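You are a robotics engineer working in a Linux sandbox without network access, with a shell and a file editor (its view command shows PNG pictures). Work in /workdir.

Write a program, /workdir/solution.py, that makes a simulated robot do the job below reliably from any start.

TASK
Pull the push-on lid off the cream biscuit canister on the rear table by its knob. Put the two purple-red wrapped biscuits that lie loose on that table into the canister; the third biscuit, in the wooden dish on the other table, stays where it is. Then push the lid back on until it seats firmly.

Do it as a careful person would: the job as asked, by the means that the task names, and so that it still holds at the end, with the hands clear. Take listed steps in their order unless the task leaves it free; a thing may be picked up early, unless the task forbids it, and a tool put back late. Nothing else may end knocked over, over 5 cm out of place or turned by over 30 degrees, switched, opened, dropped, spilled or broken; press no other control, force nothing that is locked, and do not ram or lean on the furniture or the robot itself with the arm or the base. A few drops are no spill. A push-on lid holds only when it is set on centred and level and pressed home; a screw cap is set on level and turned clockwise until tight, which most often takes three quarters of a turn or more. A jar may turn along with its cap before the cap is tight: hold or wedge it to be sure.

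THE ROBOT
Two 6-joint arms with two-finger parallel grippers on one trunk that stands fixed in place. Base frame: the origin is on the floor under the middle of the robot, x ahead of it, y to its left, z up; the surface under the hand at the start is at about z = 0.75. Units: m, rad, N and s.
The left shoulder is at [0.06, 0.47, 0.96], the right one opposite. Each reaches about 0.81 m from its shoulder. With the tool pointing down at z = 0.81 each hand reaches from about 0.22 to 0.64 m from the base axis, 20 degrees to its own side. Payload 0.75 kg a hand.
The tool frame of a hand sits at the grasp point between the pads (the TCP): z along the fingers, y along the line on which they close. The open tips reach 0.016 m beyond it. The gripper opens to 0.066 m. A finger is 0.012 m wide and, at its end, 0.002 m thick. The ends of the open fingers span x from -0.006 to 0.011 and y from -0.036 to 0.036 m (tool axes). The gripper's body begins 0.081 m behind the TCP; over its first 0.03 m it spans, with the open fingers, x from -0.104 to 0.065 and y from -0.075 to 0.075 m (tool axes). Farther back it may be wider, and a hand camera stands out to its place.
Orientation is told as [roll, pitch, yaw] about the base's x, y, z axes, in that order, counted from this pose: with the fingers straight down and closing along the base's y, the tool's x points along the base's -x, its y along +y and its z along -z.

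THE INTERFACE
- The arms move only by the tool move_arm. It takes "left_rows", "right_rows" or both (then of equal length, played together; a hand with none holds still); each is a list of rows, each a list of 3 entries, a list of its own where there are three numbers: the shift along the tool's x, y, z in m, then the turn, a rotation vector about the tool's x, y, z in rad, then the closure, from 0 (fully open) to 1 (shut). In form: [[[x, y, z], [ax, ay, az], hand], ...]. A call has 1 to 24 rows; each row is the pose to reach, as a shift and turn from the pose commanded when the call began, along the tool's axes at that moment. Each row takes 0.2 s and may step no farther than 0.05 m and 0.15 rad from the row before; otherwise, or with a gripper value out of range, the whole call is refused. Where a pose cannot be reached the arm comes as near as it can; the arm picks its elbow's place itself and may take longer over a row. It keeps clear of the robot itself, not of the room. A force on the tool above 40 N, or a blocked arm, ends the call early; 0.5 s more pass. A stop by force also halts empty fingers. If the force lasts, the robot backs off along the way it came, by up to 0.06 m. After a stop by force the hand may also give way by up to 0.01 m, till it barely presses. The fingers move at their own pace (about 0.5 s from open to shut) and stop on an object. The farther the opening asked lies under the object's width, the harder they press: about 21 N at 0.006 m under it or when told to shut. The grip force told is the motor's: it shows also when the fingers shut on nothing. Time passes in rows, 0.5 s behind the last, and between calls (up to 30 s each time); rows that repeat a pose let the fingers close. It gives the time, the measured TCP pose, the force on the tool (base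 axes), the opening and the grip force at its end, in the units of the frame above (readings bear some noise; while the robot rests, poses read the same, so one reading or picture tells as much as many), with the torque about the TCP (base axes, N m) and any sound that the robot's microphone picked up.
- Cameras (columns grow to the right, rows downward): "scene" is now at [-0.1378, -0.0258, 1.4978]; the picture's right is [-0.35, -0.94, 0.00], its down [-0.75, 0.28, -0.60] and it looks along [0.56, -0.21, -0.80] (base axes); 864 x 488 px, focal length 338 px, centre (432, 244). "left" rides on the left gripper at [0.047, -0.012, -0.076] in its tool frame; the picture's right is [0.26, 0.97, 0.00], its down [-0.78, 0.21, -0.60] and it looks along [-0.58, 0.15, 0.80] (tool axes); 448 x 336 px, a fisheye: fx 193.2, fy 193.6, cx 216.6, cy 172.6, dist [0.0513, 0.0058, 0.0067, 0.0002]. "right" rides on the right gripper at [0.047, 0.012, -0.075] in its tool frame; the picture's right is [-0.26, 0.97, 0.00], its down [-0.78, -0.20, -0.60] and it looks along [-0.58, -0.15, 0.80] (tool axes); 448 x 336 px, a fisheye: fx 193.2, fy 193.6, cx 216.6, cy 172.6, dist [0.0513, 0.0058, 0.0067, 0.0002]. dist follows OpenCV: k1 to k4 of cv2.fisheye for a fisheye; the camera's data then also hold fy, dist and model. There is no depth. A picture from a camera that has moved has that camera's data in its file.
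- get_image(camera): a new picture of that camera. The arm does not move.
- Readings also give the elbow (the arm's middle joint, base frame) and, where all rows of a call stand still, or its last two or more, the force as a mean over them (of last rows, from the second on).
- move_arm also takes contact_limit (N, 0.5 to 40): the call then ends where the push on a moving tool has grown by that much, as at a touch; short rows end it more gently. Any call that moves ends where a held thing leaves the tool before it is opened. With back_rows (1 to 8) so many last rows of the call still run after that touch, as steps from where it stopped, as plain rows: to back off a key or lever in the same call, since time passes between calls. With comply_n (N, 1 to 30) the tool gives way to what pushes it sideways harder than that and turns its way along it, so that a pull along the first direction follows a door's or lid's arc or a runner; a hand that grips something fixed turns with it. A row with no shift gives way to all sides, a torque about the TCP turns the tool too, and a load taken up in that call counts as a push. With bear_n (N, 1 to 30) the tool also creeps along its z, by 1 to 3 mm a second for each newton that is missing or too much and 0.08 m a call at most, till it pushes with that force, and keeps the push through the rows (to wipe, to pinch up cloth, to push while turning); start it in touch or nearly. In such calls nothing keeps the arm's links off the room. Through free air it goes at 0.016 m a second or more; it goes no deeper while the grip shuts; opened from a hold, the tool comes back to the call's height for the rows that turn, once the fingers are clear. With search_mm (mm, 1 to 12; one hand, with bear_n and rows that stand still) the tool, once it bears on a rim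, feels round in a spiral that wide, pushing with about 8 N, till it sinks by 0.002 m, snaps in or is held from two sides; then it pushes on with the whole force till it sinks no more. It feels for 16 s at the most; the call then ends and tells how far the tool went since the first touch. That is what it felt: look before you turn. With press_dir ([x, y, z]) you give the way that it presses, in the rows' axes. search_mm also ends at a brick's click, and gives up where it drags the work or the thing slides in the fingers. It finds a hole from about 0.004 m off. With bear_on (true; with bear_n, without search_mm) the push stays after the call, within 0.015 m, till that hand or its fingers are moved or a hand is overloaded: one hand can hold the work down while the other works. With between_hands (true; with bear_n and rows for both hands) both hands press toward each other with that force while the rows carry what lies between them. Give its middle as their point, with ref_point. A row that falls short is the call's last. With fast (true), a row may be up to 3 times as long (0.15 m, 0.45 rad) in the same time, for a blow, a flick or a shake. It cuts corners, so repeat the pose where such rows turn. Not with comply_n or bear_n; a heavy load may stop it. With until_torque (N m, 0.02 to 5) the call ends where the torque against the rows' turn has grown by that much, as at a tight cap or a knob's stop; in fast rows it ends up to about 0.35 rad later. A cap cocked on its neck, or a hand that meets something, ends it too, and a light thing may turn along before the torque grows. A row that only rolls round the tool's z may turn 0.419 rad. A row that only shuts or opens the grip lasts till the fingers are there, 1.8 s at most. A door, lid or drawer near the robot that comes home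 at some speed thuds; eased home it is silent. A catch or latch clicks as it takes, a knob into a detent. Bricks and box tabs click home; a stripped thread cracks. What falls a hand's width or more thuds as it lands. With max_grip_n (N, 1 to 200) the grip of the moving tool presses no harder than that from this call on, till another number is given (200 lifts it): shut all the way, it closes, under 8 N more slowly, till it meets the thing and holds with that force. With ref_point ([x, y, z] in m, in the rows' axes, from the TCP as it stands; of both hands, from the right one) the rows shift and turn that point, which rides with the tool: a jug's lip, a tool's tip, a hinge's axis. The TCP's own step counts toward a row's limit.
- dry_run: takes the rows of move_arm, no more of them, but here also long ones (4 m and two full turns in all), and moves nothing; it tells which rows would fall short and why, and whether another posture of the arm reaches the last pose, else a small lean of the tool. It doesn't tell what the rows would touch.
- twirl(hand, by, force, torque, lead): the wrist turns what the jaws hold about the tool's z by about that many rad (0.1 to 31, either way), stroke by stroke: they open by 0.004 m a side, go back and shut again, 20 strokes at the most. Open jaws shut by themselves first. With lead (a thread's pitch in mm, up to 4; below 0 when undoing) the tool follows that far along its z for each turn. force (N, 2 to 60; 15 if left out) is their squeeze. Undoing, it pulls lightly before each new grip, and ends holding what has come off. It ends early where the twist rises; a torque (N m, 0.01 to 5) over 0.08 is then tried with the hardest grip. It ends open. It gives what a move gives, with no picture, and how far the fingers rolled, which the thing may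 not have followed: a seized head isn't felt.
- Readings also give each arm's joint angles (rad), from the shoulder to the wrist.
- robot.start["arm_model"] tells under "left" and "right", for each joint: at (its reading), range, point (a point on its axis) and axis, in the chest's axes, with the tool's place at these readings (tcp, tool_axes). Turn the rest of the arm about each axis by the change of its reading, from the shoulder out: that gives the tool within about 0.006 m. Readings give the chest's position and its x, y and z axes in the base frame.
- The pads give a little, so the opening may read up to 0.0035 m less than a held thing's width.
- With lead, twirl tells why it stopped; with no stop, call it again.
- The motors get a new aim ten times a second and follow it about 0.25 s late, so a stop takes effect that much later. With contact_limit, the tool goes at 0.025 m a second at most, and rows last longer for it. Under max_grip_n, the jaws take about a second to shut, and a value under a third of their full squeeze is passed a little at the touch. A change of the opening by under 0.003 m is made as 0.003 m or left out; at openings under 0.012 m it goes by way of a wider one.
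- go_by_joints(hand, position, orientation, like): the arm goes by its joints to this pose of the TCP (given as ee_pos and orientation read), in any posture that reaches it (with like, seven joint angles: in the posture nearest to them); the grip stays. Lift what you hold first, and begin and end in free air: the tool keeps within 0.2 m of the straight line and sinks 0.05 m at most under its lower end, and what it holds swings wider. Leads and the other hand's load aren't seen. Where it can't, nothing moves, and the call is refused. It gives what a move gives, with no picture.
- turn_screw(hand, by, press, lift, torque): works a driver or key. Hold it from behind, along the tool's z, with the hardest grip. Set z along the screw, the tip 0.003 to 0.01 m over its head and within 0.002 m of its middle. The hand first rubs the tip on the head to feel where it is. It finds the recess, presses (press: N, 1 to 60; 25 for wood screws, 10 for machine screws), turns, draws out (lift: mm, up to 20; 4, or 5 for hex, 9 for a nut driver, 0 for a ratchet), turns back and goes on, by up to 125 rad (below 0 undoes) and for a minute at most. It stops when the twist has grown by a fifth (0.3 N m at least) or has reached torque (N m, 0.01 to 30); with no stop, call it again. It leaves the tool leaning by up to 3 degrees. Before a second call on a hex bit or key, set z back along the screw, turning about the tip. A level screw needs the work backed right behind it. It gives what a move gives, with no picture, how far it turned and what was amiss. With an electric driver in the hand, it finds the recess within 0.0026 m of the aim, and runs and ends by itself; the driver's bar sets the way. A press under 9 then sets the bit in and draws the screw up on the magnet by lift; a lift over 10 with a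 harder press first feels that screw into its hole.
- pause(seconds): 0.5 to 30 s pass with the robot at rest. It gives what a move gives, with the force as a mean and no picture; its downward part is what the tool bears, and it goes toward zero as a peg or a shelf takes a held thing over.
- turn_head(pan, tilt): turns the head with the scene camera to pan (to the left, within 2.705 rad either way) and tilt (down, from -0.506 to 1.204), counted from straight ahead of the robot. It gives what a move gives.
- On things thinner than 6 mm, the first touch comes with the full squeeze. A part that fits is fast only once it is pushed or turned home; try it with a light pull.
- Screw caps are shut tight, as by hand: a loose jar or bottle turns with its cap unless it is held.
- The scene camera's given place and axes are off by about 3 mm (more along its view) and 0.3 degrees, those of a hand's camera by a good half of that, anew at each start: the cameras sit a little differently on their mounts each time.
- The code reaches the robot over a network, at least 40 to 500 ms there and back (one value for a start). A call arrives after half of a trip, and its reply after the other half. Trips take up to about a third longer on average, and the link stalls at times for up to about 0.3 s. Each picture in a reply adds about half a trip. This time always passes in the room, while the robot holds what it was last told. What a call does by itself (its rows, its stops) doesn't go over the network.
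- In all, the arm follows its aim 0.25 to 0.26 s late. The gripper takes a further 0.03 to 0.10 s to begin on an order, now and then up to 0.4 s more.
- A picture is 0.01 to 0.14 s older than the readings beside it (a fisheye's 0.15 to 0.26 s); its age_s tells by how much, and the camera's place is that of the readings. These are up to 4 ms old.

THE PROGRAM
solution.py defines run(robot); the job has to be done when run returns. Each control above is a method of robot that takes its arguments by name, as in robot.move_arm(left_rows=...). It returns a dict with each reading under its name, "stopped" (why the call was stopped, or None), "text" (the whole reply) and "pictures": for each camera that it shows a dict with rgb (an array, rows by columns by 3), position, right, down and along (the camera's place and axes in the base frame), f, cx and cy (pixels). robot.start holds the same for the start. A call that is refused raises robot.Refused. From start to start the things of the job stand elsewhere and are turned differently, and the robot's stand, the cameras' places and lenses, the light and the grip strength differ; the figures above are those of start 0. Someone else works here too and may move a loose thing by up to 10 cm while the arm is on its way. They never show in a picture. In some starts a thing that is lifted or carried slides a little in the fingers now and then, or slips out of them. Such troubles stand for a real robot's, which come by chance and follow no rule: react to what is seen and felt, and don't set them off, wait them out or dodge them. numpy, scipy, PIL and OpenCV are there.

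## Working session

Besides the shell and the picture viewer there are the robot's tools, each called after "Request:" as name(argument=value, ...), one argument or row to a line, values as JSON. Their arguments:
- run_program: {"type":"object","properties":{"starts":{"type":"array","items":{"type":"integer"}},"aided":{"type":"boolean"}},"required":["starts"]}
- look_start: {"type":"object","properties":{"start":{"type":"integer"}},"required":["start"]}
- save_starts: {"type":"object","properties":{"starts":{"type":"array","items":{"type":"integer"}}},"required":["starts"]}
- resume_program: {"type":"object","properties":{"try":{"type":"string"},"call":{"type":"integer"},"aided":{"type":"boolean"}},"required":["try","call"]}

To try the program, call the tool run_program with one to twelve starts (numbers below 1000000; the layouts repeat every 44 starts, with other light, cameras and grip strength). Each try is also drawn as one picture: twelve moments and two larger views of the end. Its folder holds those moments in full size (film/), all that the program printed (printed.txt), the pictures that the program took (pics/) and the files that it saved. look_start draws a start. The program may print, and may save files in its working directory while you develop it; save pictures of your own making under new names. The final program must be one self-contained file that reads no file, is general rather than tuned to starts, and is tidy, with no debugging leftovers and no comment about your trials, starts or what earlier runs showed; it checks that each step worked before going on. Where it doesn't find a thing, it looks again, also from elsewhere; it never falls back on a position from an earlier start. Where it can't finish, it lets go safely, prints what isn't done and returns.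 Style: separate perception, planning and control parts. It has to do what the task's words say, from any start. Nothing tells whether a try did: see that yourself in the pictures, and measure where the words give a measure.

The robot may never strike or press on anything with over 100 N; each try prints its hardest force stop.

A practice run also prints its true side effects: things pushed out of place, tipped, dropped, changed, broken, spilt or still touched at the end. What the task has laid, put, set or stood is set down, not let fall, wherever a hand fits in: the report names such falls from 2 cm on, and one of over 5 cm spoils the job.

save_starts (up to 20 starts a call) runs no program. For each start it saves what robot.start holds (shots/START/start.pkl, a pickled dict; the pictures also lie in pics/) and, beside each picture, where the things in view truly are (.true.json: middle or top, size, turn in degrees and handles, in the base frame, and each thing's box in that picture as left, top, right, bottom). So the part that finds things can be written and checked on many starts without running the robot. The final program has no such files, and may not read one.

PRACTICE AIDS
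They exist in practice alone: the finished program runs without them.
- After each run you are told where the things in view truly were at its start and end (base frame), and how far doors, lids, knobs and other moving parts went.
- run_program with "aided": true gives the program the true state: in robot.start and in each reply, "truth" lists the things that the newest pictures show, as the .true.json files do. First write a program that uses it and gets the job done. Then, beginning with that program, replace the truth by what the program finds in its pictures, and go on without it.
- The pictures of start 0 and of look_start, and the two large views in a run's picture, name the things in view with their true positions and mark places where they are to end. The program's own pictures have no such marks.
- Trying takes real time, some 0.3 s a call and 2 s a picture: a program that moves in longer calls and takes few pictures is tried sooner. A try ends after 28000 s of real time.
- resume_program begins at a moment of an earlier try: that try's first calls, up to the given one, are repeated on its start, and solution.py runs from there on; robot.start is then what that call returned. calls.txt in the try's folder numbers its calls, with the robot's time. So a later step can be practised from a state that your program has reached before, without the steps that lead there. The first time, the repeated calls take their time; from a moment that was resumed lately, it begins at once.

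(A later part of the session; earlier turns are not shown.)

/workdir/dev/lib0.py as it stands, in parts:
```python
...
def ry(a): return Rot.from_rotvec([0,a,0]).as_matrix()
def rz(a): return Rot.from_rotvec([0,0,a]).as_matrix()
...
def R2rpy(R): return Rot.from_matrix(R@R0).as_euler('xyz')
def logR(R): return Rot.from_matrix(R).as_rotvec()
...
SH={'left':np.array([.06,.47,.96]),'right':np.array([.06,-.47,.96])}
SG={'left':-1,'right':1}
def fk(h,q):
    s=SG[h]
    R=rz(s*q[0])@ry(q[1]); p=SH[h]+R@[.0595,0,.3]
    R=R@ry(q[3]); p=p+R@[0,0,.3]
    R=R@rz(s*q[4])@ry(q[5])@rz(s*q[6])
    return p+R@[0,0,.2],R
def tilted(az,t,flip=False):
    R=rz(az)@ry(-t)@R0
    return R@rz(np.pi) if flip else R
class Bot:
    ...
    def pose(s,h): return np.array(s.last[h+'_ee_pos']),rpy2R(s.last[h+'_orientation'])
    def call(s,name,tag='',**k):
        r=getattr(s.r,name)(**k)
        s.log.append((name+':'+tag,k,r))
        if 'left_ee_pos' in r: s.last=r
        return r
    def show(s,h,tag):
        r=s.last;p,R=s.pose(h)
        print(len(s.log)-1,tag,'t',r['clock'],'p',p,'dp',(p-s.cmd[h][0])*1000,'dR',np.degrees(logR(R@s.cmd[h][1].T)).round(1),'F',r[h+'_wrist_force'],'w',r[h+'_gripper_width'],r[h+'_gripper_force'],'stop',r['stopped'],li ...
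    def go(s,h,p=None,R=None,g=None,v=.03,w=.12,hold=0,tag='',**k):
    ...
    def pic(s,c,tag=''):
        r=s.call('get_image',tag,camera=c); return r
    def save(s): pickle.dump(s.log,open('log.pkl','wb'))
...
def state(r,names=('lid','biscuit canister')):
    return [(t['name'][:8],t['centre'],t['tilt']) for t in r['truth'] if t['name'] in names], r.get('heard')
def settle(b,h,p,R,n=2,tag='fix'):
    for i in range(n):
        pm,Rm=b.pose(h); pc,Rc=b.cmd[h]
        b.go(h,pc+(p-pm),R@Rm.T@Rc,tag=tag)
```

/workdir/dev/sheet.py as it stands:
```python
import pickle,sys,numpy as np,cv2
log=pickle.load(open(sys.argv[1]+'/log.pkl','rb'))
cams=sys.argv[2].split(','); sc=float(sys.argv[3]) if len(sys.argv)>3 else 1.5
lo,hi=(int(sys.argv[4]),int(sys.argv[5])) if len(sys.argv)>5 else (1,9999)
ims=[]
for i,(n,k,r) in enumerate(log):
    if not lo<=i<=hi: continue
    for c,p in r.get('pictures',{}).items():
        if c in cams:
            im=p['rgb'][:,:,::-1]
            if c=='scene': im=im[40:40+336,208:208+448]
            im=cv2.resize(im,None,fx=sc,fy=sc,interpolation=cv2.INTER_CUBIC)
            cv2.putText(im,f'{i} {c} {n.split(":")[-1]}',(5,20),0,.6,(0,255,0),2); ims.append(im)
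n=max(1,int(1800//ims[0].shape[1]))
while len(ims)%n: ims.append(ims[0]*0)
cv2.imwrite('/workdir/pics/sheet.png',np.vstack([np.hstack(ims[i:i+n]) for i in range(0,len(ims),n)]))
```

View /workdir/pics/sheet.png

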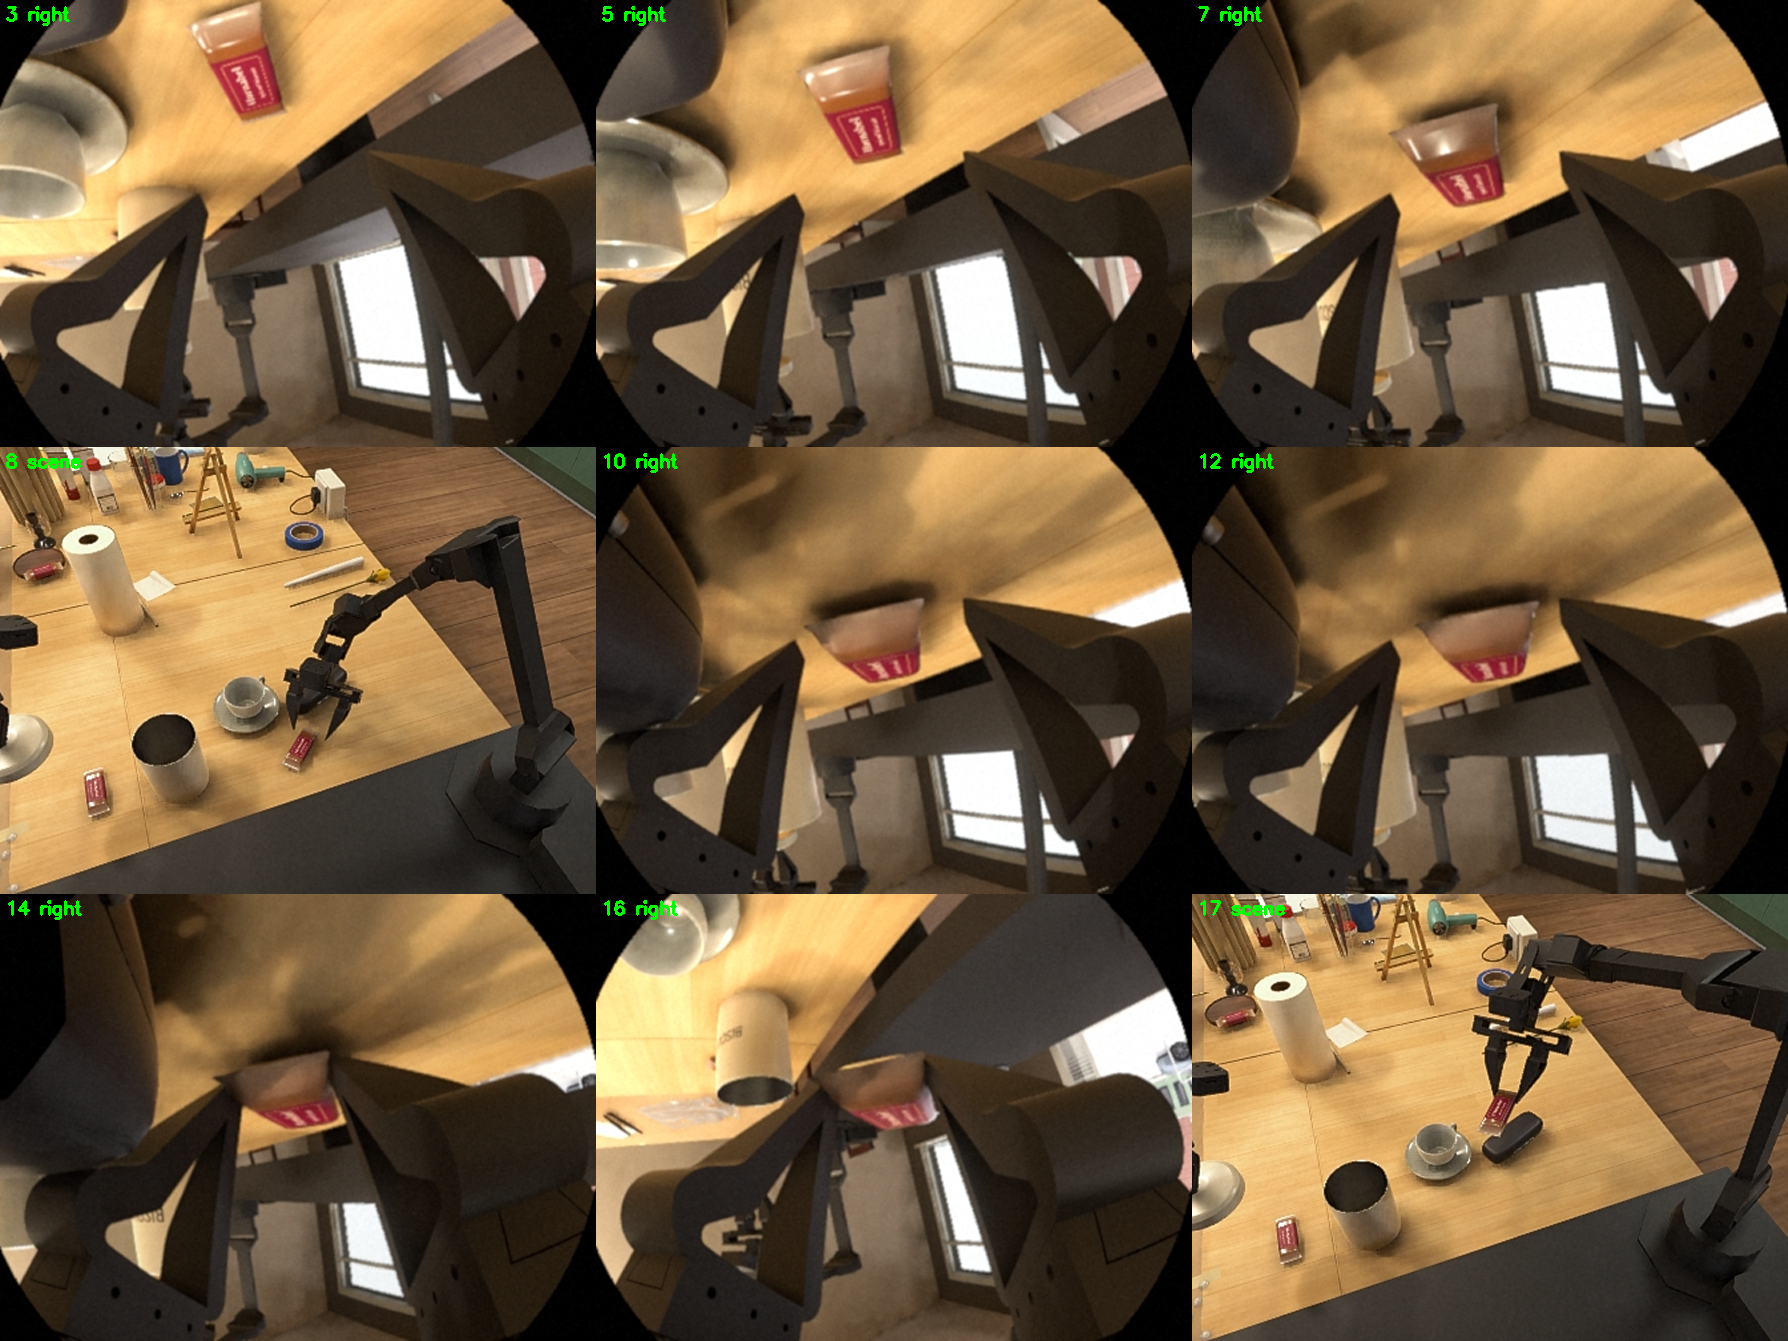

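```bash
cd /workdir/dev; cat >> lib0.py <<'E'
LIM=np.array([[-3.05433, 3.05433], [-1.81514, 1.22173], [0.0, 0.0], [0.03491, 3.10669], [-3.05433, 3.05433], [-1.8326, 2.19911], [-3.05433, 3.05433]])
def ik(h,p,R):
    s=SG[h]; d=p-.2*R[:,2]-SH[h]; az=np.arctan2(d[1],d[0]); r=np.hypot(d[0],d[1])
    L1=np.hypot(.0595,.3); be=np.arctan2(.0595,.3); c=(d@d-L1*L1-.09)/(.6*L1)
    if abs(c)>1: return None
    ga=np.arccos(c); a1=np.arctan2(r,d[2])-np.arctan2(.3*np.sin(ga),L1+.3*c)
    M=(rz(az)@ry(a1+ga)).T@R
    b=np.arccos(M[2,2]); a=np.arctan2(M[1,2],M[0,2]); cc=np.arctan2(M[2,1],-M[2,0])
    return np.array([s*az,a1-be,0,ga+be,s*a,b,s*cc])
def goj(b,h,p,R,tag='j'):
    q0=np.array(b.last[h+'_joint angles']); q1=ik(h,p,R); print('q',q0,q1)
    n=int(np.ceil(np.abs(q1-q0).max()/1.2))
    for i in range(n):
        p0,Ra=b.cmd[h]; rows=[]
        for f in np.arange(1,25)/24:
            pp,RR=fk(h,q0+(q1-q0)*(i+f)/n)
            rows.append([list(map(float,Ra.T@(pp-p0))),list(map(float,logR(Ra.T@RR))),b.g[h]])
        b.call('move_arm',tag,**{h+'_rows':rows}); b.cmd[h]=(pp,RR); b.show(h,tag)
E
cat > e5.py <<'E'
B=('wrapped biscuit','biscuit canister')
def run(robot):
    b=Bot(robot); h='right'; b.g['left']=1.; b.g[h]=1.
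    try:
        c=np.array([.333,.04,.885])
        az=np.arctan2(*(c-SH[h])[1::-1])+.5
        R=tilted(az,.6,True); e=np.array([np.cos(az),np.sin(az),0])
        goj(b,h,c+[0,0,.13]+e*.012,R); settle(b,h,c+[0,0,.13]+e*.012,R,1); print(state(b.last,B)); b.pic(h); b.pic('scene')
        for i in range(DOWN):
            r=b.go(h,b.cmd[h][0]+[0,0,-.05 if i<2 else -.02],v=.02); print(state(r,B))
        b.pic(h); b.pic('scene')
        r=b.go(h,g=.36,hold=3); print(state(r,B)); b.pic(h)
        r=b.go(h,b.cmd[h][0]+[0,0,.08]); print(state(r,B)); b.pic(h); b.pic('scene')
    finally: b.save()
DOWN=5
E
cat lib0.py cam0.py e5.py > ../solution.py
```

```text
(no output)
```

Request:
resume_program(
  try="runs/007_start0",
  call=40,
  aided=true,
)

```text
start 0: the program ran to its end; ended at 77 s after 19 calls; force stops 0; side effects: biscuit tin/cap is still touched; picture: runs/008_start0/film.png
truly, at the start (base frame, m): biscuit canister middle [0.333, 0.039, 0.817], turned 61.0 degrees; wrapped biscuit middle [0.313, -0.195, 0.758], turned -47.0 degrees; wrapped biscuit middle [0.356, 0.191, 0.758], turned -179.0 degrees; lid middle [0.333, 0.039, 0.893], turned 61.0 degrees; coffee cup middle [0.453, -0.133, 0.783], turned -55.0 degrees; saucer middle [0.446, -0.123, 0.76], turned 90.0 degrees; glasses case lid middle [0.438, -0.278, 0.779], turned to -0.0 degrees (shut 0.0, open 95.0); glasses case middle [0.438, -0.278, 0.759], turned 114.0 degrees
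truly, at the end (base frame, m): biscuit canister middle [0.333, 0.039, 0.817], turned 61.0 degrees; wrapped biscuit middle [0.333, 0.039, 0.77], turned 87.0 degrees; wrapped biscuit middle [0.356, 0.191, 0.758], turned -179.0 degrees; lid middle [0.328, 0.237, 0.986], turned 61.0 degrees; coffee cup middle [0.453, -0.133, 0.783], turned -55.0 degrees; saucer middle [0.446, -0.123, 0.76], turned 90.0 degrees; glass pebble middle [0.319, 0.339, 0.753], turned 90.0 degrees; glasses case lid middle [0.43, -0.285, 0.779], turned to -0.0 degrees (shut 0.0, open 95.0); plastic wrapping film middle [0.458, 0.48, 0.754], its own corners [[0.62, 0.426, 0.758], [0.542, 0.629, 0.754], [0.304, 0.524, 0.762], [0.375, 0.371, 0.782]], 90% lying open; glasses case middle [0.43, -0.285, 0.759], turned 115.0 degrees
truly, parts that move: glasses case lid turns from 0 (shut) to 95 (open) degrees: -0 at the start, -0 to -0 on the way, -0 at the end
343 10.0 stop None []
2 j t 51.5 p [ 0.3618 -0.0995  1.0115] dp [-1.0661 -1.2528 14.4779] dR [ 0.2 -1.5 -0.1] F [-12.4, -11.8, -3.2] w 0.0338 8.7 stop None []
3 j t 56.9 p [ 0.3565 -0.0267  1.0163] dp [-0.2819 -2.2187 14.2455] dR [ 0.3 -1.5  0.1] F [-10.0, -12.9, -3.2] w 0.0338 9.1 stop None []
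4 j t 62.3 p [0.333  0.0509 1.0294] dp [ 0.1022 -1.0996 14.4   ] dR [ 0.1 -1.8 -0. ] F [-1.7, -3.9, 1.9] w 0.0338 9.0 stop None []
5 fix t 63.1 p [0.3315 0.054  1.0185] dp [-1.2956  0.9009 17.9   ] dR [ 0.2 -2.  -0. ] F [-2.1, -3.6, 3.0] w 0.0338 9.3 stop None []
([('biscuit ', [0.333, 0.04, 0.817], 0), ('wrapped ', [0.333, 0.053, 0.973], 75), ('wrapped ', [0.356, 0.191, 0.758], 0)], None)
8  t 64.6 p [0.3343 0.0552 0.9693] dp [ 1.5044  2.1009 18.7   ] dR [ 0.3 -2.1  0. ] F [1.8, 1.9, 5.7] w 0.0338 8.9 stop None []
([('biscuit ', [0.333, 0.04, 0.817], 0), ('wrapped ', [0.335, 0.054, 0.924], 75), ('wrapped ', [0.356, 0.191, 0.758], 0)], None)
9  t 65.8 p [0.3351 0.0567 0.92  ] dp [ 2.3044  3.6009 19.4   ] dR [ 0.4 -2.1  0.1] F [1.5, 3.1, 5.3] w 0.0338 8.9 stop None []
([('biscuit ', [0.333, 0.04, 0.817], 0), ('wrapped ', [0.335, 0.056, 0.875], 76), ('wrapped ', [0.356, 0.191, 0.758], 0)], None)
10  t 66.8 p [0.3358 0.0563 0.9002] dp [ 3.0044  3.2009 19.6   ] dR [ 0.4 -2.1  0.1] F [1.3, 3.0, 4.9] w 0.0338 9.5 stop None []
([('biscuit ', [0.333, 0.04, 0.817], 0), ('wrapped ', [0.335, 0.056, 0.855], 76), ('wrapped ', [0.356, 0.191, 0.758], 0)], None)
11  t 67.8 p [0.3369 0.0573 0.8808] dp [ 4.1044  4.2009 20.2   ] dR [ 0.3 -2.   0.2] F [1.2, 1.7, 4.2] w 0.0338 8.8 stop None []
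([('biscuit ', [0.333, 0.04, 0.817], 0), ('wrapped ', [0.336, 0.057, 0.836], 76), ('wrapped ', [0.356, 0.191, 0.758], 0)], None)
12  t 68.8 p [0.3387 0.0596 0.867 ] dp [ 5.9044  6.5009 26.4   ] dR [ 1.1 -2.6  0.1] F [1.8, 3.4, 9.7] w 0.0338 9.0 stop None []
([('biscuit ', [0.334, 0.038, 0.819], 2), ('wrapped ', [0.338, 0.06, 0.823], 76), ('wrapped ', [0.356, 0.191, 0.758], 0)], None)
15  t 75.2 p [0.337  0.0613 0.8671] dp [ 4.2044  8.2009 26.5   ] dR [ 1.6 -2.8  0.2] F [-4.4, -1.5, 8.4] w 0.0354 0.0 stop None []
([('biscuit ', [0.334, 0.039, 0.818], 1), ('wrapped ', [0.333, 0.039, 0.77], 13), ('wrapped ', [0.356, 0.191, 0.758], 0)], None)
17  t 76.6 p [0.3329 0.052  0.9098] dp [  0.1044  -1.0991 -10.8   ] dR [-1.6 -0.3  0.1] F [-0.4, 0.3, -9.1] w 0.0426 0.1 stop None []
([('biscuit ', [0.333, 0.039, 0.817], 0), ('wrapped ', [0.333, 0.039, 0.77], 12), ('wrapped ', [0.356, 0.191, 0.758], 0)], None)
```

```bash
cd /workdir/dev; python3 sheet.py ../runs/008_start0 right,scene 1.33; sed -i 's/^DOWN=5/DOWN=2/' e5.py; cat lib0.py cam0.py e5.py > ../solution.py
```

```text
(no output)
```

Request:
resume_program(
  try="runs/007_start0",
  call=40,
  aided=true,
)

```text
start 0: the program ran to its end; ended at 70 s after 16 calls; force stops 0; side effects: biscuit tin/cap is still touched; picture: runs/009_start0/film.png
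truly, at the start (base frame, m): biscuit canister middle [0.333, 0.039, 0.817], turned 61.0 degrees; wrapped biscuit middle [0.313, -0.195, 0.758], turned -47.0 degrees; wrapped biscuit middle [0.356, 0.191, 0.758], turned -179.0 degrees; lid middle [0.333, 0.039, 0.893], turned 61.0 degrees; coffee cup middle [0.453, -0.133, 0.783], turned -55.0 degrees; saucer middle [0.446, -0.123, 0.76], turned 90.0 degrees; glasses case lid middle [0.438, -0.278, 0.779], turned to -0.0 degrees (shut 0.0, open 95.0); glasses case middle [0.438, -0.278, 0.759], turned 114.0 degrees
truly, at the end (base frame, m): biscuit canister middle [0.333, 0.04, 0.817], turned 61.0 degrees; wrapped biscuit middle [0.332, 0.04, 0.771], turned -112.0 degrees; wrapped biscuit middle [0.356, 0.191, 0.758], turned -179.0 degrees; lid middle [0.328, 0.237, 0.986], turned 61.0 degrees; coffee cup middle [0.453, -0.133, 0.783], turned -55.0 degrees; glass pebble middle [0.226, 0.335, 0.753], turned -110.0 degrees; saucer middle [0.446, -0.123, 0.76], turned 90.0 degrees; plastic wrapping film middle [0.458, 0.48, 0.754], its own corners [[0.62, 0.426, 0.758], [0.542, 0.629, 0.754], [0.304, 0.524, 0.762], [0.375, 0.371, 0.782]], 90% lying open; glasses case lid middle [0.43, -0.285, 0.779], turned to -0.0 degrees (shut 0.0, open 95.0); glasses case middle [0.43, -0.285, 0.759], turned 115.0 degrees
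truly, parts that move: glasses case lid turns from 0 (shut) to 95 (open) degrees: -0 at the start, -0 to -0 on the way, -0 at the end
q [ 0.379  0.185  0.     1.688  0.689  1.607 -2.04 ] [0.9809 0.4862 0.     1.1425 0.3798 1.0315 2.4268]
1 j t 46.0 p [ 0.3533 -0.1667  1.0144] dp [-1.1827 -1.3319 14.67  ] dR [ 0.5 -1.1 -0.1] F [-12.2, -7.5, -2.7] w 0.0343 10.0 stop None []
2 j t 51.5 p [ 0.3618 -0.0995  1.0117] dp [-1.0661 -1.2528 14.6779] dR [ 0.2 -1.5 -0.1] F [-12.3, -11.8, -3.2] w 0.0343 9.8 stop None []
3 j t 56.9 p [ 0.3571 -0.0277  1.0161] dp [ 0.3181 -3.2187 14.0455] dR [ 0.1 -1.5  0. ] F [-11.1, -14.0, -3.9] w 0.0343 10.1 stop None []
4 j t 62.3 p [0.3329 0.05   1.0289] dp [ 0.0022 -1.9996 13.9   ] dR [-0.  -1.8  0. ] F [-11.0, -17.9, -4.6] w 0.0343 10.0 stop None []
5 fix t 63.1 p [0.3313 0.0549 1.0177] dp [-1.5956  0.9009 16.6   ] dR [ 0.1 -1.9  0.1] F [-2.8, -4.9, 2.4] w 0.0343 10.3 stop None []
([('biscuit ', [0.333, 0.04, 0.817], 0), ('wrapped ', [0.334, 0.054, 0.973], 75), ('wrapped ', [0.356, 0.191, 0.758], 0)], None)
8  t 64.6 p [0.3342 0.0561 0.9697] dp [ 1.3044  2.1009 18.6   ] dR [ 0.4 -2.1  0.2] F [1.8, 1.9, 5.7] w 0.0343 9.9 stop None []
([('biscuit ', [0.333, 0.04, 0.817], 0), ('wrapped ', [0.336, 0.055, 0.925], 75), ('wrapped ', [0.356, 0.191, 0.758], 0)], None)
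9  t 65.8 p [0.3356 0.0575 0.9204] dp [ 2.7044  3.5009 19.3   ] dR [ 0.4 -2.1  0.2] F [1.3, 2.3, 5.2] w 0.0343 10.4 stop None []
([('biscuit ', [0.333, 0.04, 0.817], 0), ('wrapped ', [0.337, 0.057, 0.876], 76), ('wrapped ', [0.356, 0.191, 0.758], 0)], None)
12  t 68.1 p [0.3357 0.0571 0.9186] dp [ 2.8044  3.1009 17.5   ] dR [ 0.4 -2.  -0. ] F [0.7, 0.8, 4.6] w 0.0421 0.1 stop None []
([('biscuit ', [0.333, 0.04, 0.817], 0), ('wrapped ', [0.332, 0.04, 0.771], 166), ('wrapped ', [0.356, 0.191, 0.758], 0)], None)
14  t 69.4 p [0.334  0.0548 0.9718] dp [ 1.1044  0.8009 -9.3   ] dR [-1.9 -0.5 -0.3] F [0.3, 0.5, -7.1] w 0.0421 0.1 stop None []
([('biscuit ', [0.333, 0.04, 0.817], 0), ('wrapped ', [0.332, 0.04, 0.771], 166), ('wrapped ', [0.356, 0.191, 0.758], 0)], None)
```

View /workdir/pics/sheet.png

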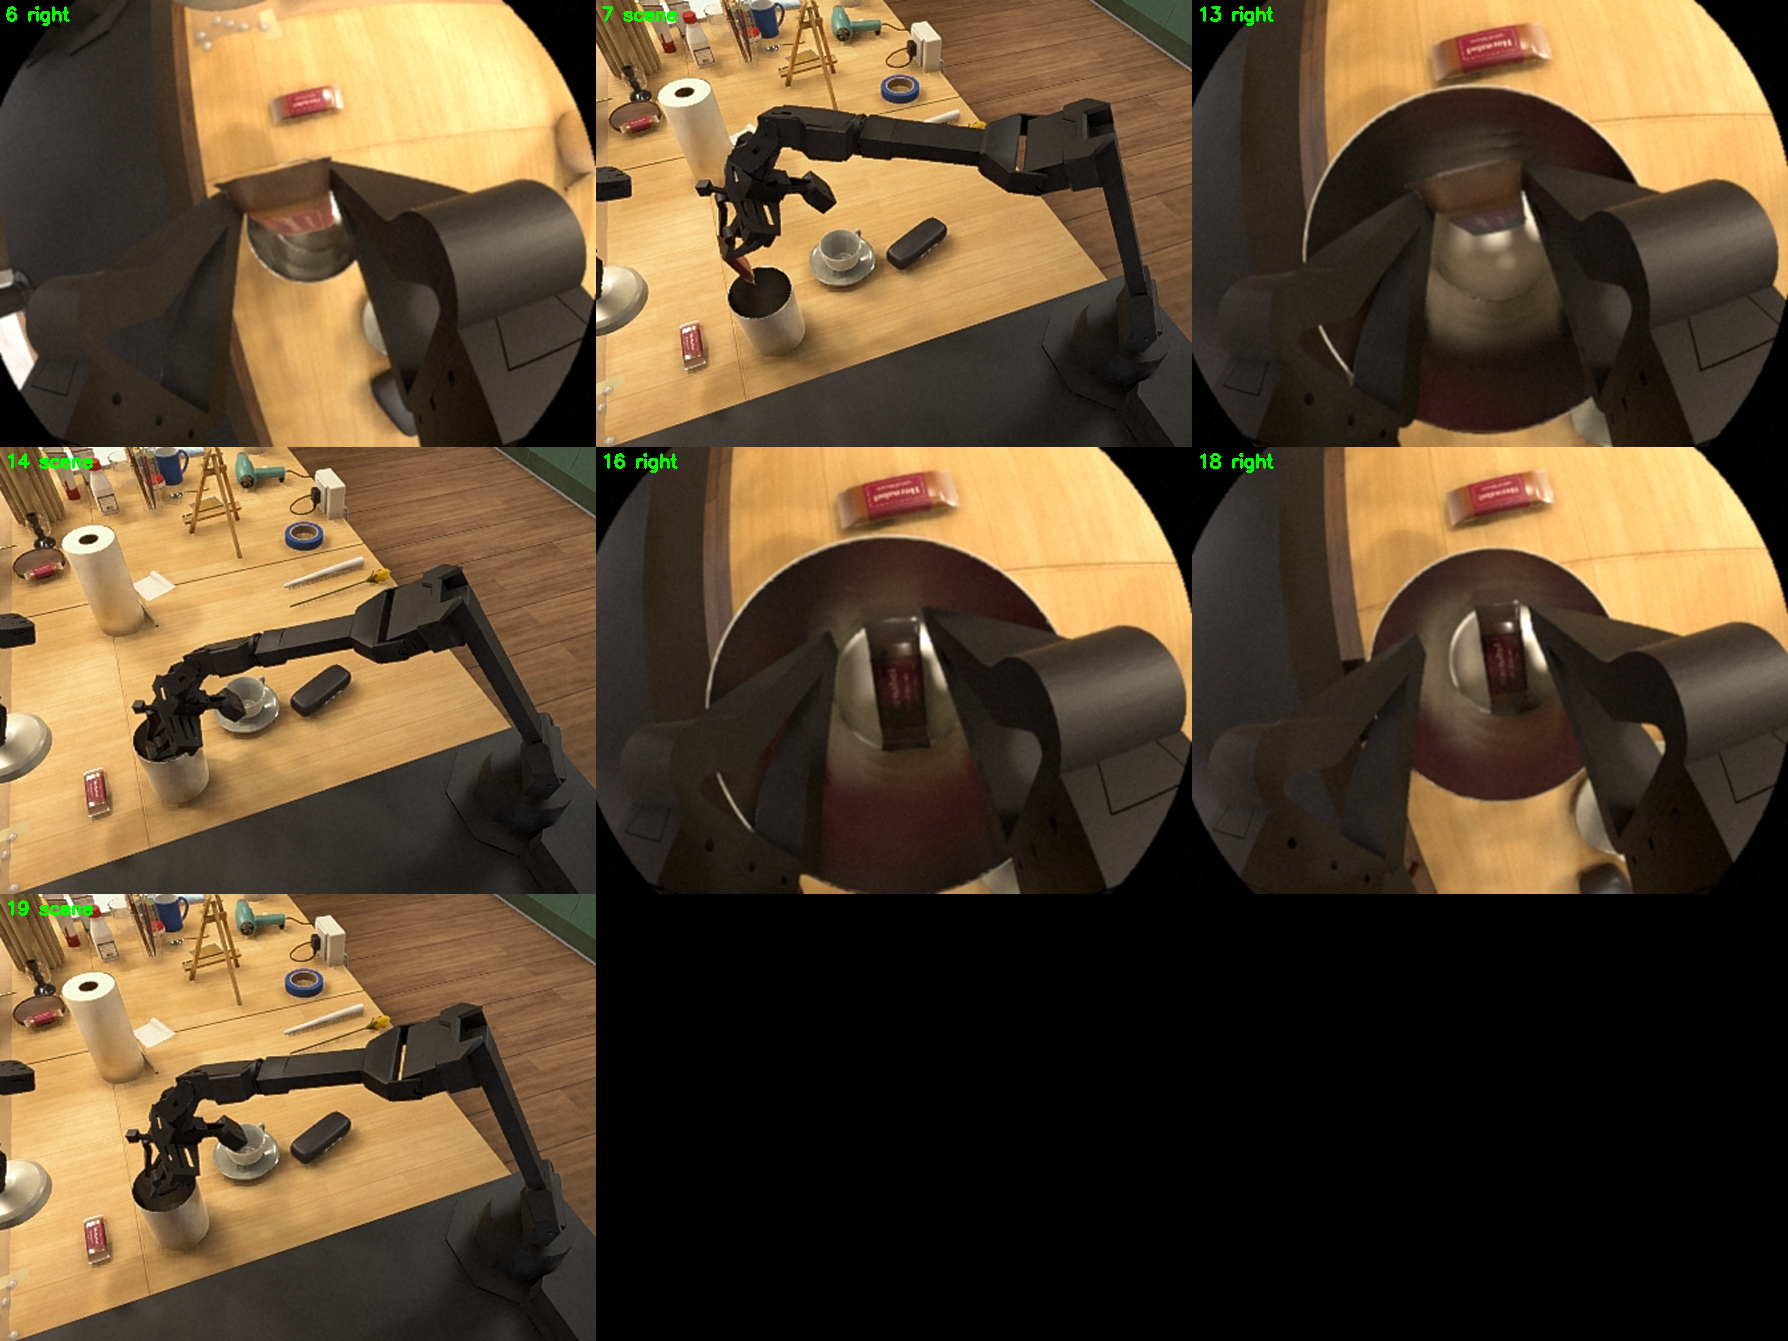

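```bash
cd /workdir/dev; cat > e6.py <<'E'
def run(robot):
    b=Bot(robot)
    try:
      for h in ('right','left'):
        s=-SG[h]
        p=np.array([.42,.25*s,1.05]); R=tilted(-.55*s,.6)
        q=ik(h,p,R)
        b.call('go_by_joints',hand=h,position=list(p),orientation=list(R2rpy(R)),like=list(q)); b.cmd[h]=(p,R)
        def pr(t): 
            qc=ik(h,*b.cmd[h]); qm=np.array(b.last[h+'_joint angles'])
            print('##',h,t,'%.1f'%b.last['clock'],'e',np.delete((qc-qm)*1000,2).round(0),'dp',((b.pose(h)[0]-b.cmd[h][0])*1000).round(1),b.last[h+'_wrist_force'])
        pr('goj'); b.call('pause',seconds=3); pr('pause')
        def toq(q,n=3,hold=0):
            p0,Ra=b.cmd[h]; q0=ik(h,p0,Ra); rows=[]
            for f in list(np.arange(1,n+1)/n)+[1]*hold:
                pp,RR=fk(h,q0+(q-q0)*f); rows.append([list(map(float,Ra.T@(pp-p0))),list(map(float,logR(Ra.T@RR))),0.])
            b.call('move_arm',**{h+'_rows':rows}); b.cmd[h]=(pp,RR)
        m=np.array([1,1,0,-1,1,1,1.])
        for d in [.04,.02,-.005,-.005,-.01,-.01,-.01,-.02,-.04,.01,.01,.02,.04]:
            q=q+m*d; toq(q); pr(d)
        b.call('pause',seconds=5); pr('pause')
        q=q-m*.06; toq(q,3,6); pr('hold')
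        q=q+m*.06; toq(q,12,0); pr('slow')
        q=q-m*.06; toq(q,2,0); pr('fast')
    finally: b.save()
E
cat lib0.py cam0.py e6.py > ../solution.py
```

```text
(no output)
```

Request:
run_program(
  starts=[1,3],
  aided=true,
)

```text
start 1: the program ran to its end; ended at 74 s after 38 calls; force stops 0; side effects: none; picture: runs/010_start1/film.png
truly, at the start (base frame, m): biscuit canister middle [0.357, 0.026, 0.817], turned -76.0 degrees; wrapped biscuit middle [0.273, -0.167, 0.758], turned 87.0 degrees; wrapped biscuit middle [0.467, 0.143, 0.758], turned 33.0 degrees; lid middle [0.357, 0.026, 0.893], turned -76.0 degrees; coffee cup middle [0.59, -0.183, 0.783], turned -55.0 degrees; saucer middle [0.583, -0.173, 0.76], turned 90.0 degrees
truly, at the end (base frame, m): biscuit canister middle [0.357, 0.026, 0.817], turned -76.0 degrees; wrapped biscuit middle [0.273, -0.167, 0.758], turned 87.0 degrees; wrapped biscuit middle [0.467, 0.143, 0.758], turned 33.0 degrees; lid middle [0.357, 0.026, 0.893], turned -76.0 degrees; glasses case lid middle [0.575, -0.328, 0.779], turned to -0.0 degrees (shut 0.0, open 95.0); coffee cup middle [0.59, -0.183, 0.783], turned -55.0 degrees; glasses case middle [0.575, -0.328, 0.759], turned 114.0 degrees; saucer middle [0.583, -0.173, 0.76], turned 90.0 degrees; plastic wrapping film middle [0.508, 0.43, 0.754], its own corners [[0.67, 0.376, 0.758], [0.592, 0.58, 0.754], [0.354, 0.474, 0.762], [0.425, 0.321, 0.782]], 90% lying open
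truly, parts that move: glasses case lid turns from 0 (shut) to 95 (open) degrees: -0 at the start, -0 to -0 on the way, -0 at the end
-11.7] [12.3, 7.2, 4.8]
## right 0.01 19.9 e [  3. -21.  -5.   3.   2.   5.] dp [  2.1  -1.5 -10.5] [5.4, 2.3, -0.7]
## right 0.01 21.2 e [  3. -11. -15.   5.   4.   3.] dp [ -0.6  -2.2 -10. ] [-6.3, -3.9, -6.6]
## right 0.02 22.6 e [  3.  -2. -14.   2.   1.   7.] dp [-1.3 -2.9 -6.2] [-10.1, -7.5, -6.6]
## right 0.04 24.0 e [  5.   1. -17.  -0.   2.   7.] dp [-1.3 -3.5 -5.9] [-10.1, -7.6, -6.5]
## right pause 29.8 e [  5.  -0. -12.  -0.   2.   7.] dp [-1.  -2.7 -4.6] [-7.1, -5.3, -3.2]
## right hold 32.3 e [  1. -27.  -4.  -8.  -2.   5.] dp [  0.5   1.2 -13.1] [12.2, 7.6, 4.7]
## right slow 35.5 e [  0.  -4. -12.  12.   1.  -7.] dp [-1.1 -2.5 -6.2] [-10.3, -7.6, -8.1]
## right fast 36.8 e [ -4. -34.  10.  -1. -14.  -7.] dp [  1.3   3.  -11.9] [12.2, 7.8, 5.2]
## left goj 38.8 e [ -7. -33.   5.   7. -11. -10.] dp [  0.8  -2.5 -13.2] [11.8, -8.3, 3.6]
## left pause 42.5 e [ -4. -32.   2.   7. -10. -10.] dp [  0.9  -1.5 -13.7] [9.4, -7.6, 2.4]
## left 0.04 44.0 e [ -5.  -2. -10.  14.  -3. -12.] dp [-1.9  1.3 -5.2] [-9.4, 6.8, -6.6]
## left 0.02 45.5 e [  2.  -1. -15.   4.   3.   3.] dp [-1.2  2.7 -6. ] [-8.7, 7.3, -6.1]
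## left -0.005 47.0 e [-1. -8. -6.  3. -2. -2.] dp [-0.8  0.3 -6.4] [0.2, 0.1, 2.9]
## left -0.005 48.3 e [ -2. -15.  -1.   1.  -7.  -4.] dp [-1.  -0.6 -6.9] [1.0, -0.6, 0.7]
## left -0.01 49.7 e [ -2. -23.   2.  -0.  -3.   2.] dp [ 1.  -1.7 -9.6] [4.6, -4.3, 2.8]
## left -0.01 51.1 e [  2. -33.   0.  -8.  -2.   6.] dp [  1.2  -1.6 -14.5] [10.4, -7.6, 4.1]
## left -0.01 52.5 e [  1. -29.  -6.  -8.   3.   7.] dp [  0.9  -1.7 -14.4] [11.0, -8.2, 4.6]
## left -0.02 53.8 e [ -5. -32.   0.   4.  -3.  -6.] dp [  1.   -2.3 -14.1] [12.2, -7.8, 3.0]
## left -0.04 55.2 e [ -7. -33.   0.   7.  -4. -12.] dp [  0.7  -2.6 -14.1] [11.4, -8.2, 4.5]
## left 0.01 56.5 e [  0. -20. -10.   2.  -3.  -3.] dp [ -0.8   0.8 -12.8] [-2.5, 1.1, -7.3]
## left 0.01 57.9 e [  1. -10. -13.   3.   2.  -6.] dp [-1.   1.2 -8.7] [-7.0, 4.0, -6.7]
## left 0.02 59.3 e [ -2.  -2. -14.  11.   4.  -8.] dp [-1.4  1.9 -5.5] [-9.9, 7.1, -5.3]
## left 0.04 60.7 e [  0.  -4. -10.   5.  -3.  -1.] dp [-1.8  1.8 -5.8] [-9.7, 7.2, -5.1]
## left pause 66.5 e [-2. -6. -5.  4. -4. -1.] dp [-1.1  0.6 -5.1] [-6.1, 4.6, -3.7]
## left hold 69.1 e [ -1. -34.   8.  -6. -16.   3.] dp [  1.2  -1.9 -12.3] [12.0, -8.2, 2.6]
## left slow 72.3 e [  2.  -4. -16.   2.   2.   6.] dp [-1.8  2.3 -7.7] [-9.6, 7.3, -6.0]
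## left fast 73.5 e [-10. -36.  -1.   5.  -0. -16.] dp [  0.9  -4.5 -15.3] [12.0, -7.1, 2.2]

start 3: the program ran to its end; ended at 67 s after 38 calls; force stops 0; side effects: none; picture: runs/010_start3/film.png
truly, at the start (base frame, m): biscuit canister middle [0.553, 0.015, 0.817], turned -113.0 degrees; wrapped biscuit middle [0.338, -0.137, 0.758], turned 63.0 degrees; wrapped biscuit middle [0.454, 0.219, 0.758], turned 20.0 degrees; lid middle [0.553, 0.015, 0.893], turned -113.0 degrees
truly, at the end (base frame, m): biscuit canister middle [0.553, 0.015, 0.817], turned -113.0 degrees; wrapped biscuit middle [0.338, -0.137, 0.758], turned 63.0 degrees; wrapped biscuit middle [0.454, 0.219, 0.758], turned 20.0 degrees; lid middle [0.553, 0.015, 0.893], turned -113.0 degrees; coffee cup middle [0.648, -0.214, 0.783], turned -55.0 degrees; glasses case lid middle [0.633, -0.358, 0.779], turned to -0.0 degrees (shut 0.0, open 95.0); saucer middle [0.641, -0.204, 0.76], turned 90.0 degrees; glasses case middle [0.633, -0.358, 0.759], turned 114.0 degrees; plastic wrapping film middle [0.508, 0.48, 0.754], its own corners [[0.669, 0.426, 0.758], [0.592, 0.63, 0.754], [0.354, 0.524, 0.762], [0.425, 0.371, 0.782]], 90% lying open
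truly, parts that move: glasses case lid turns from 0 (shut) to 95 (open) degrees: -0 at the start, -0 to -0 on the way, -0 at the end
[12.3, 8.2, 5.3]
## right 0.01 17.8 e [  3. -18. -10.   2.   2.   7.] dp [  0.7  -1.4 -11.1] [2.8, 0.2, -3.2]
## right 0.01 19.0 e [  3.  -8. -13.   3.  -2.   5.] dp [-1.3 -2.4 -8.6] [-7.5, -6.0, -7.7]
## right 0.02 20.3 e [  3.  -0. -19.   5.  10.   2.] dp [-1.1 -3.1 -6.5] [-10.4, -7.2, -5.8]
## right 0.04 21.5 e [  0.  -0. -17.  14.   4.  -7.] dp [-1.2 -3.1 -6.6] [-10.7, -7.7, -6.4]
## right pause 27.1 e [ -2.  -2. -12.  12.   2.  -7.] dp [-0.9 -2.  -5.4] [-7.6, -5.5, -4.8]
## right hold 29.6 e [ -3. -27.  -1.  -2.  -5.  -2.] dp [  0.1   2.1 -12.7] [11.6, 8.1, 4.6]
## right slow 32.6 e [  0.   1. -17.  11.   6.  -7.] dp [-1.6 -3.1 -5.8] [-10.2, -8.5, -6.6]
## right fast 33.6 e [ -6. -31.   4.  -2. -12.  -7.] dp [ -0.1   2.9 -12.3] [12.5, 8.3, 4.3]
## left goj 35.5 e [ -2. -32.   2.  -0. -10.   6.] dp [  0.6  -1.4 -13.4] [10.9, -8.4, 4.0]
## left pause 39.1 e [  0. -30.  -2.  -1.  -8.   6.] dp [  0.4  -0.9 -13.6] [8.9, -6.9, 1.5]
## left 0.04 40.3 e [  0.  -0. -16.  11.   2.  -3.] dp [-1.4  2.8 -6. ] [-9.7, 7.5, -5.6]
## left 0.02 41.5 e [ -1.  -1. -13.  13.   2.  -8.] dp [-1.4  2.6 -5.9] [-9.7, 7.8, -5.5]
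## left -0.005 42.8 e [-3. -6. -6.  5. -5. -7.] dp [-2.   0.3 -6. ] [-3.0, 0.6, 1.8]
## left -0.005 44.1 e [ -4. -11.  -3.   7.  -7.  -7.] dp [-0.7 -0.4 -6.3] [3.8, -3.3, 2.9]
## left -0.01 45.3 e [ -4. -21.   4.  -0. -10.  -3.] dp [ 0.1 -1.8 -8.5] [7.2, -5.4, 3.7]
## left -0.01 46.6 e [  2. -31.   3. -10.  -9.  10.] dp [  1.   -1.8 -12.9] [11.2, -7.2, 3.9]
## left -0.01 47.9 e [  1. -31.  -1.  -8.  -7.   3.] dp [  0.2  -1.9 -13.7] [11.2, -8.7, 4.2]
## left -0.02 49.1 e [  0. -32.   0.  -8.  -6.   4.] dp [  0.6  -2.  -13.9] [11.2, -8.6, 3.8]
## left -0.04 50.3 e [  0. -31.   2. -10.  -8.   8.] dp [  0.7  -2.4 -13.1] [11.6, -7.9, 3.8]
## left 0.01 51.5 e [  3. -20. -10.  -2.   4.   9.] dp [  0.6   0.6 -11.9] [4.5, -1.3, -1.6]
## left 0.01 52.8 e [  3. -10. -17.   1.   7.   7.] dp [ -0.8   2.  -10.4] [-4.8, 4.4, -6.1]
## left 0.02 54.0 e [  0.  -2. -10.   5.  -1.   2.] dp [-1.3  1.9 -5.4] [-9.1, 7.1, -5.3]
## left 0.04 55.2 e [  2.  -2. -14.   7.   2.   0.] dp [-0.9  3.1 -5.8] [-9.8, 7.3, -5.2]
## left pause 60.9 e [  0.  -4. -10.   7.   1.  -1.] dp [-0.8  1.9 -5.4] [-5.8, 4.5, -2.4]
## left hold 63.3 e [ -1. -29.  -1.  -1.  -7.   1.] dp [  0.9  -1.1 -12.8] [11.4, -6.3, 3.3]
## left slow 66.3 e [  2.   1. -19.   4.   9.  -3.] dp [-1.7  2.4 -6.1] [-8.6, 6.7, -5.9]
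## left fast 67.3 e [ -4. -34.   3.  -2.  -9.  -4.] dp [  0.8  -2.7 -13.7] [11.7, -7.2, 4.2]
```

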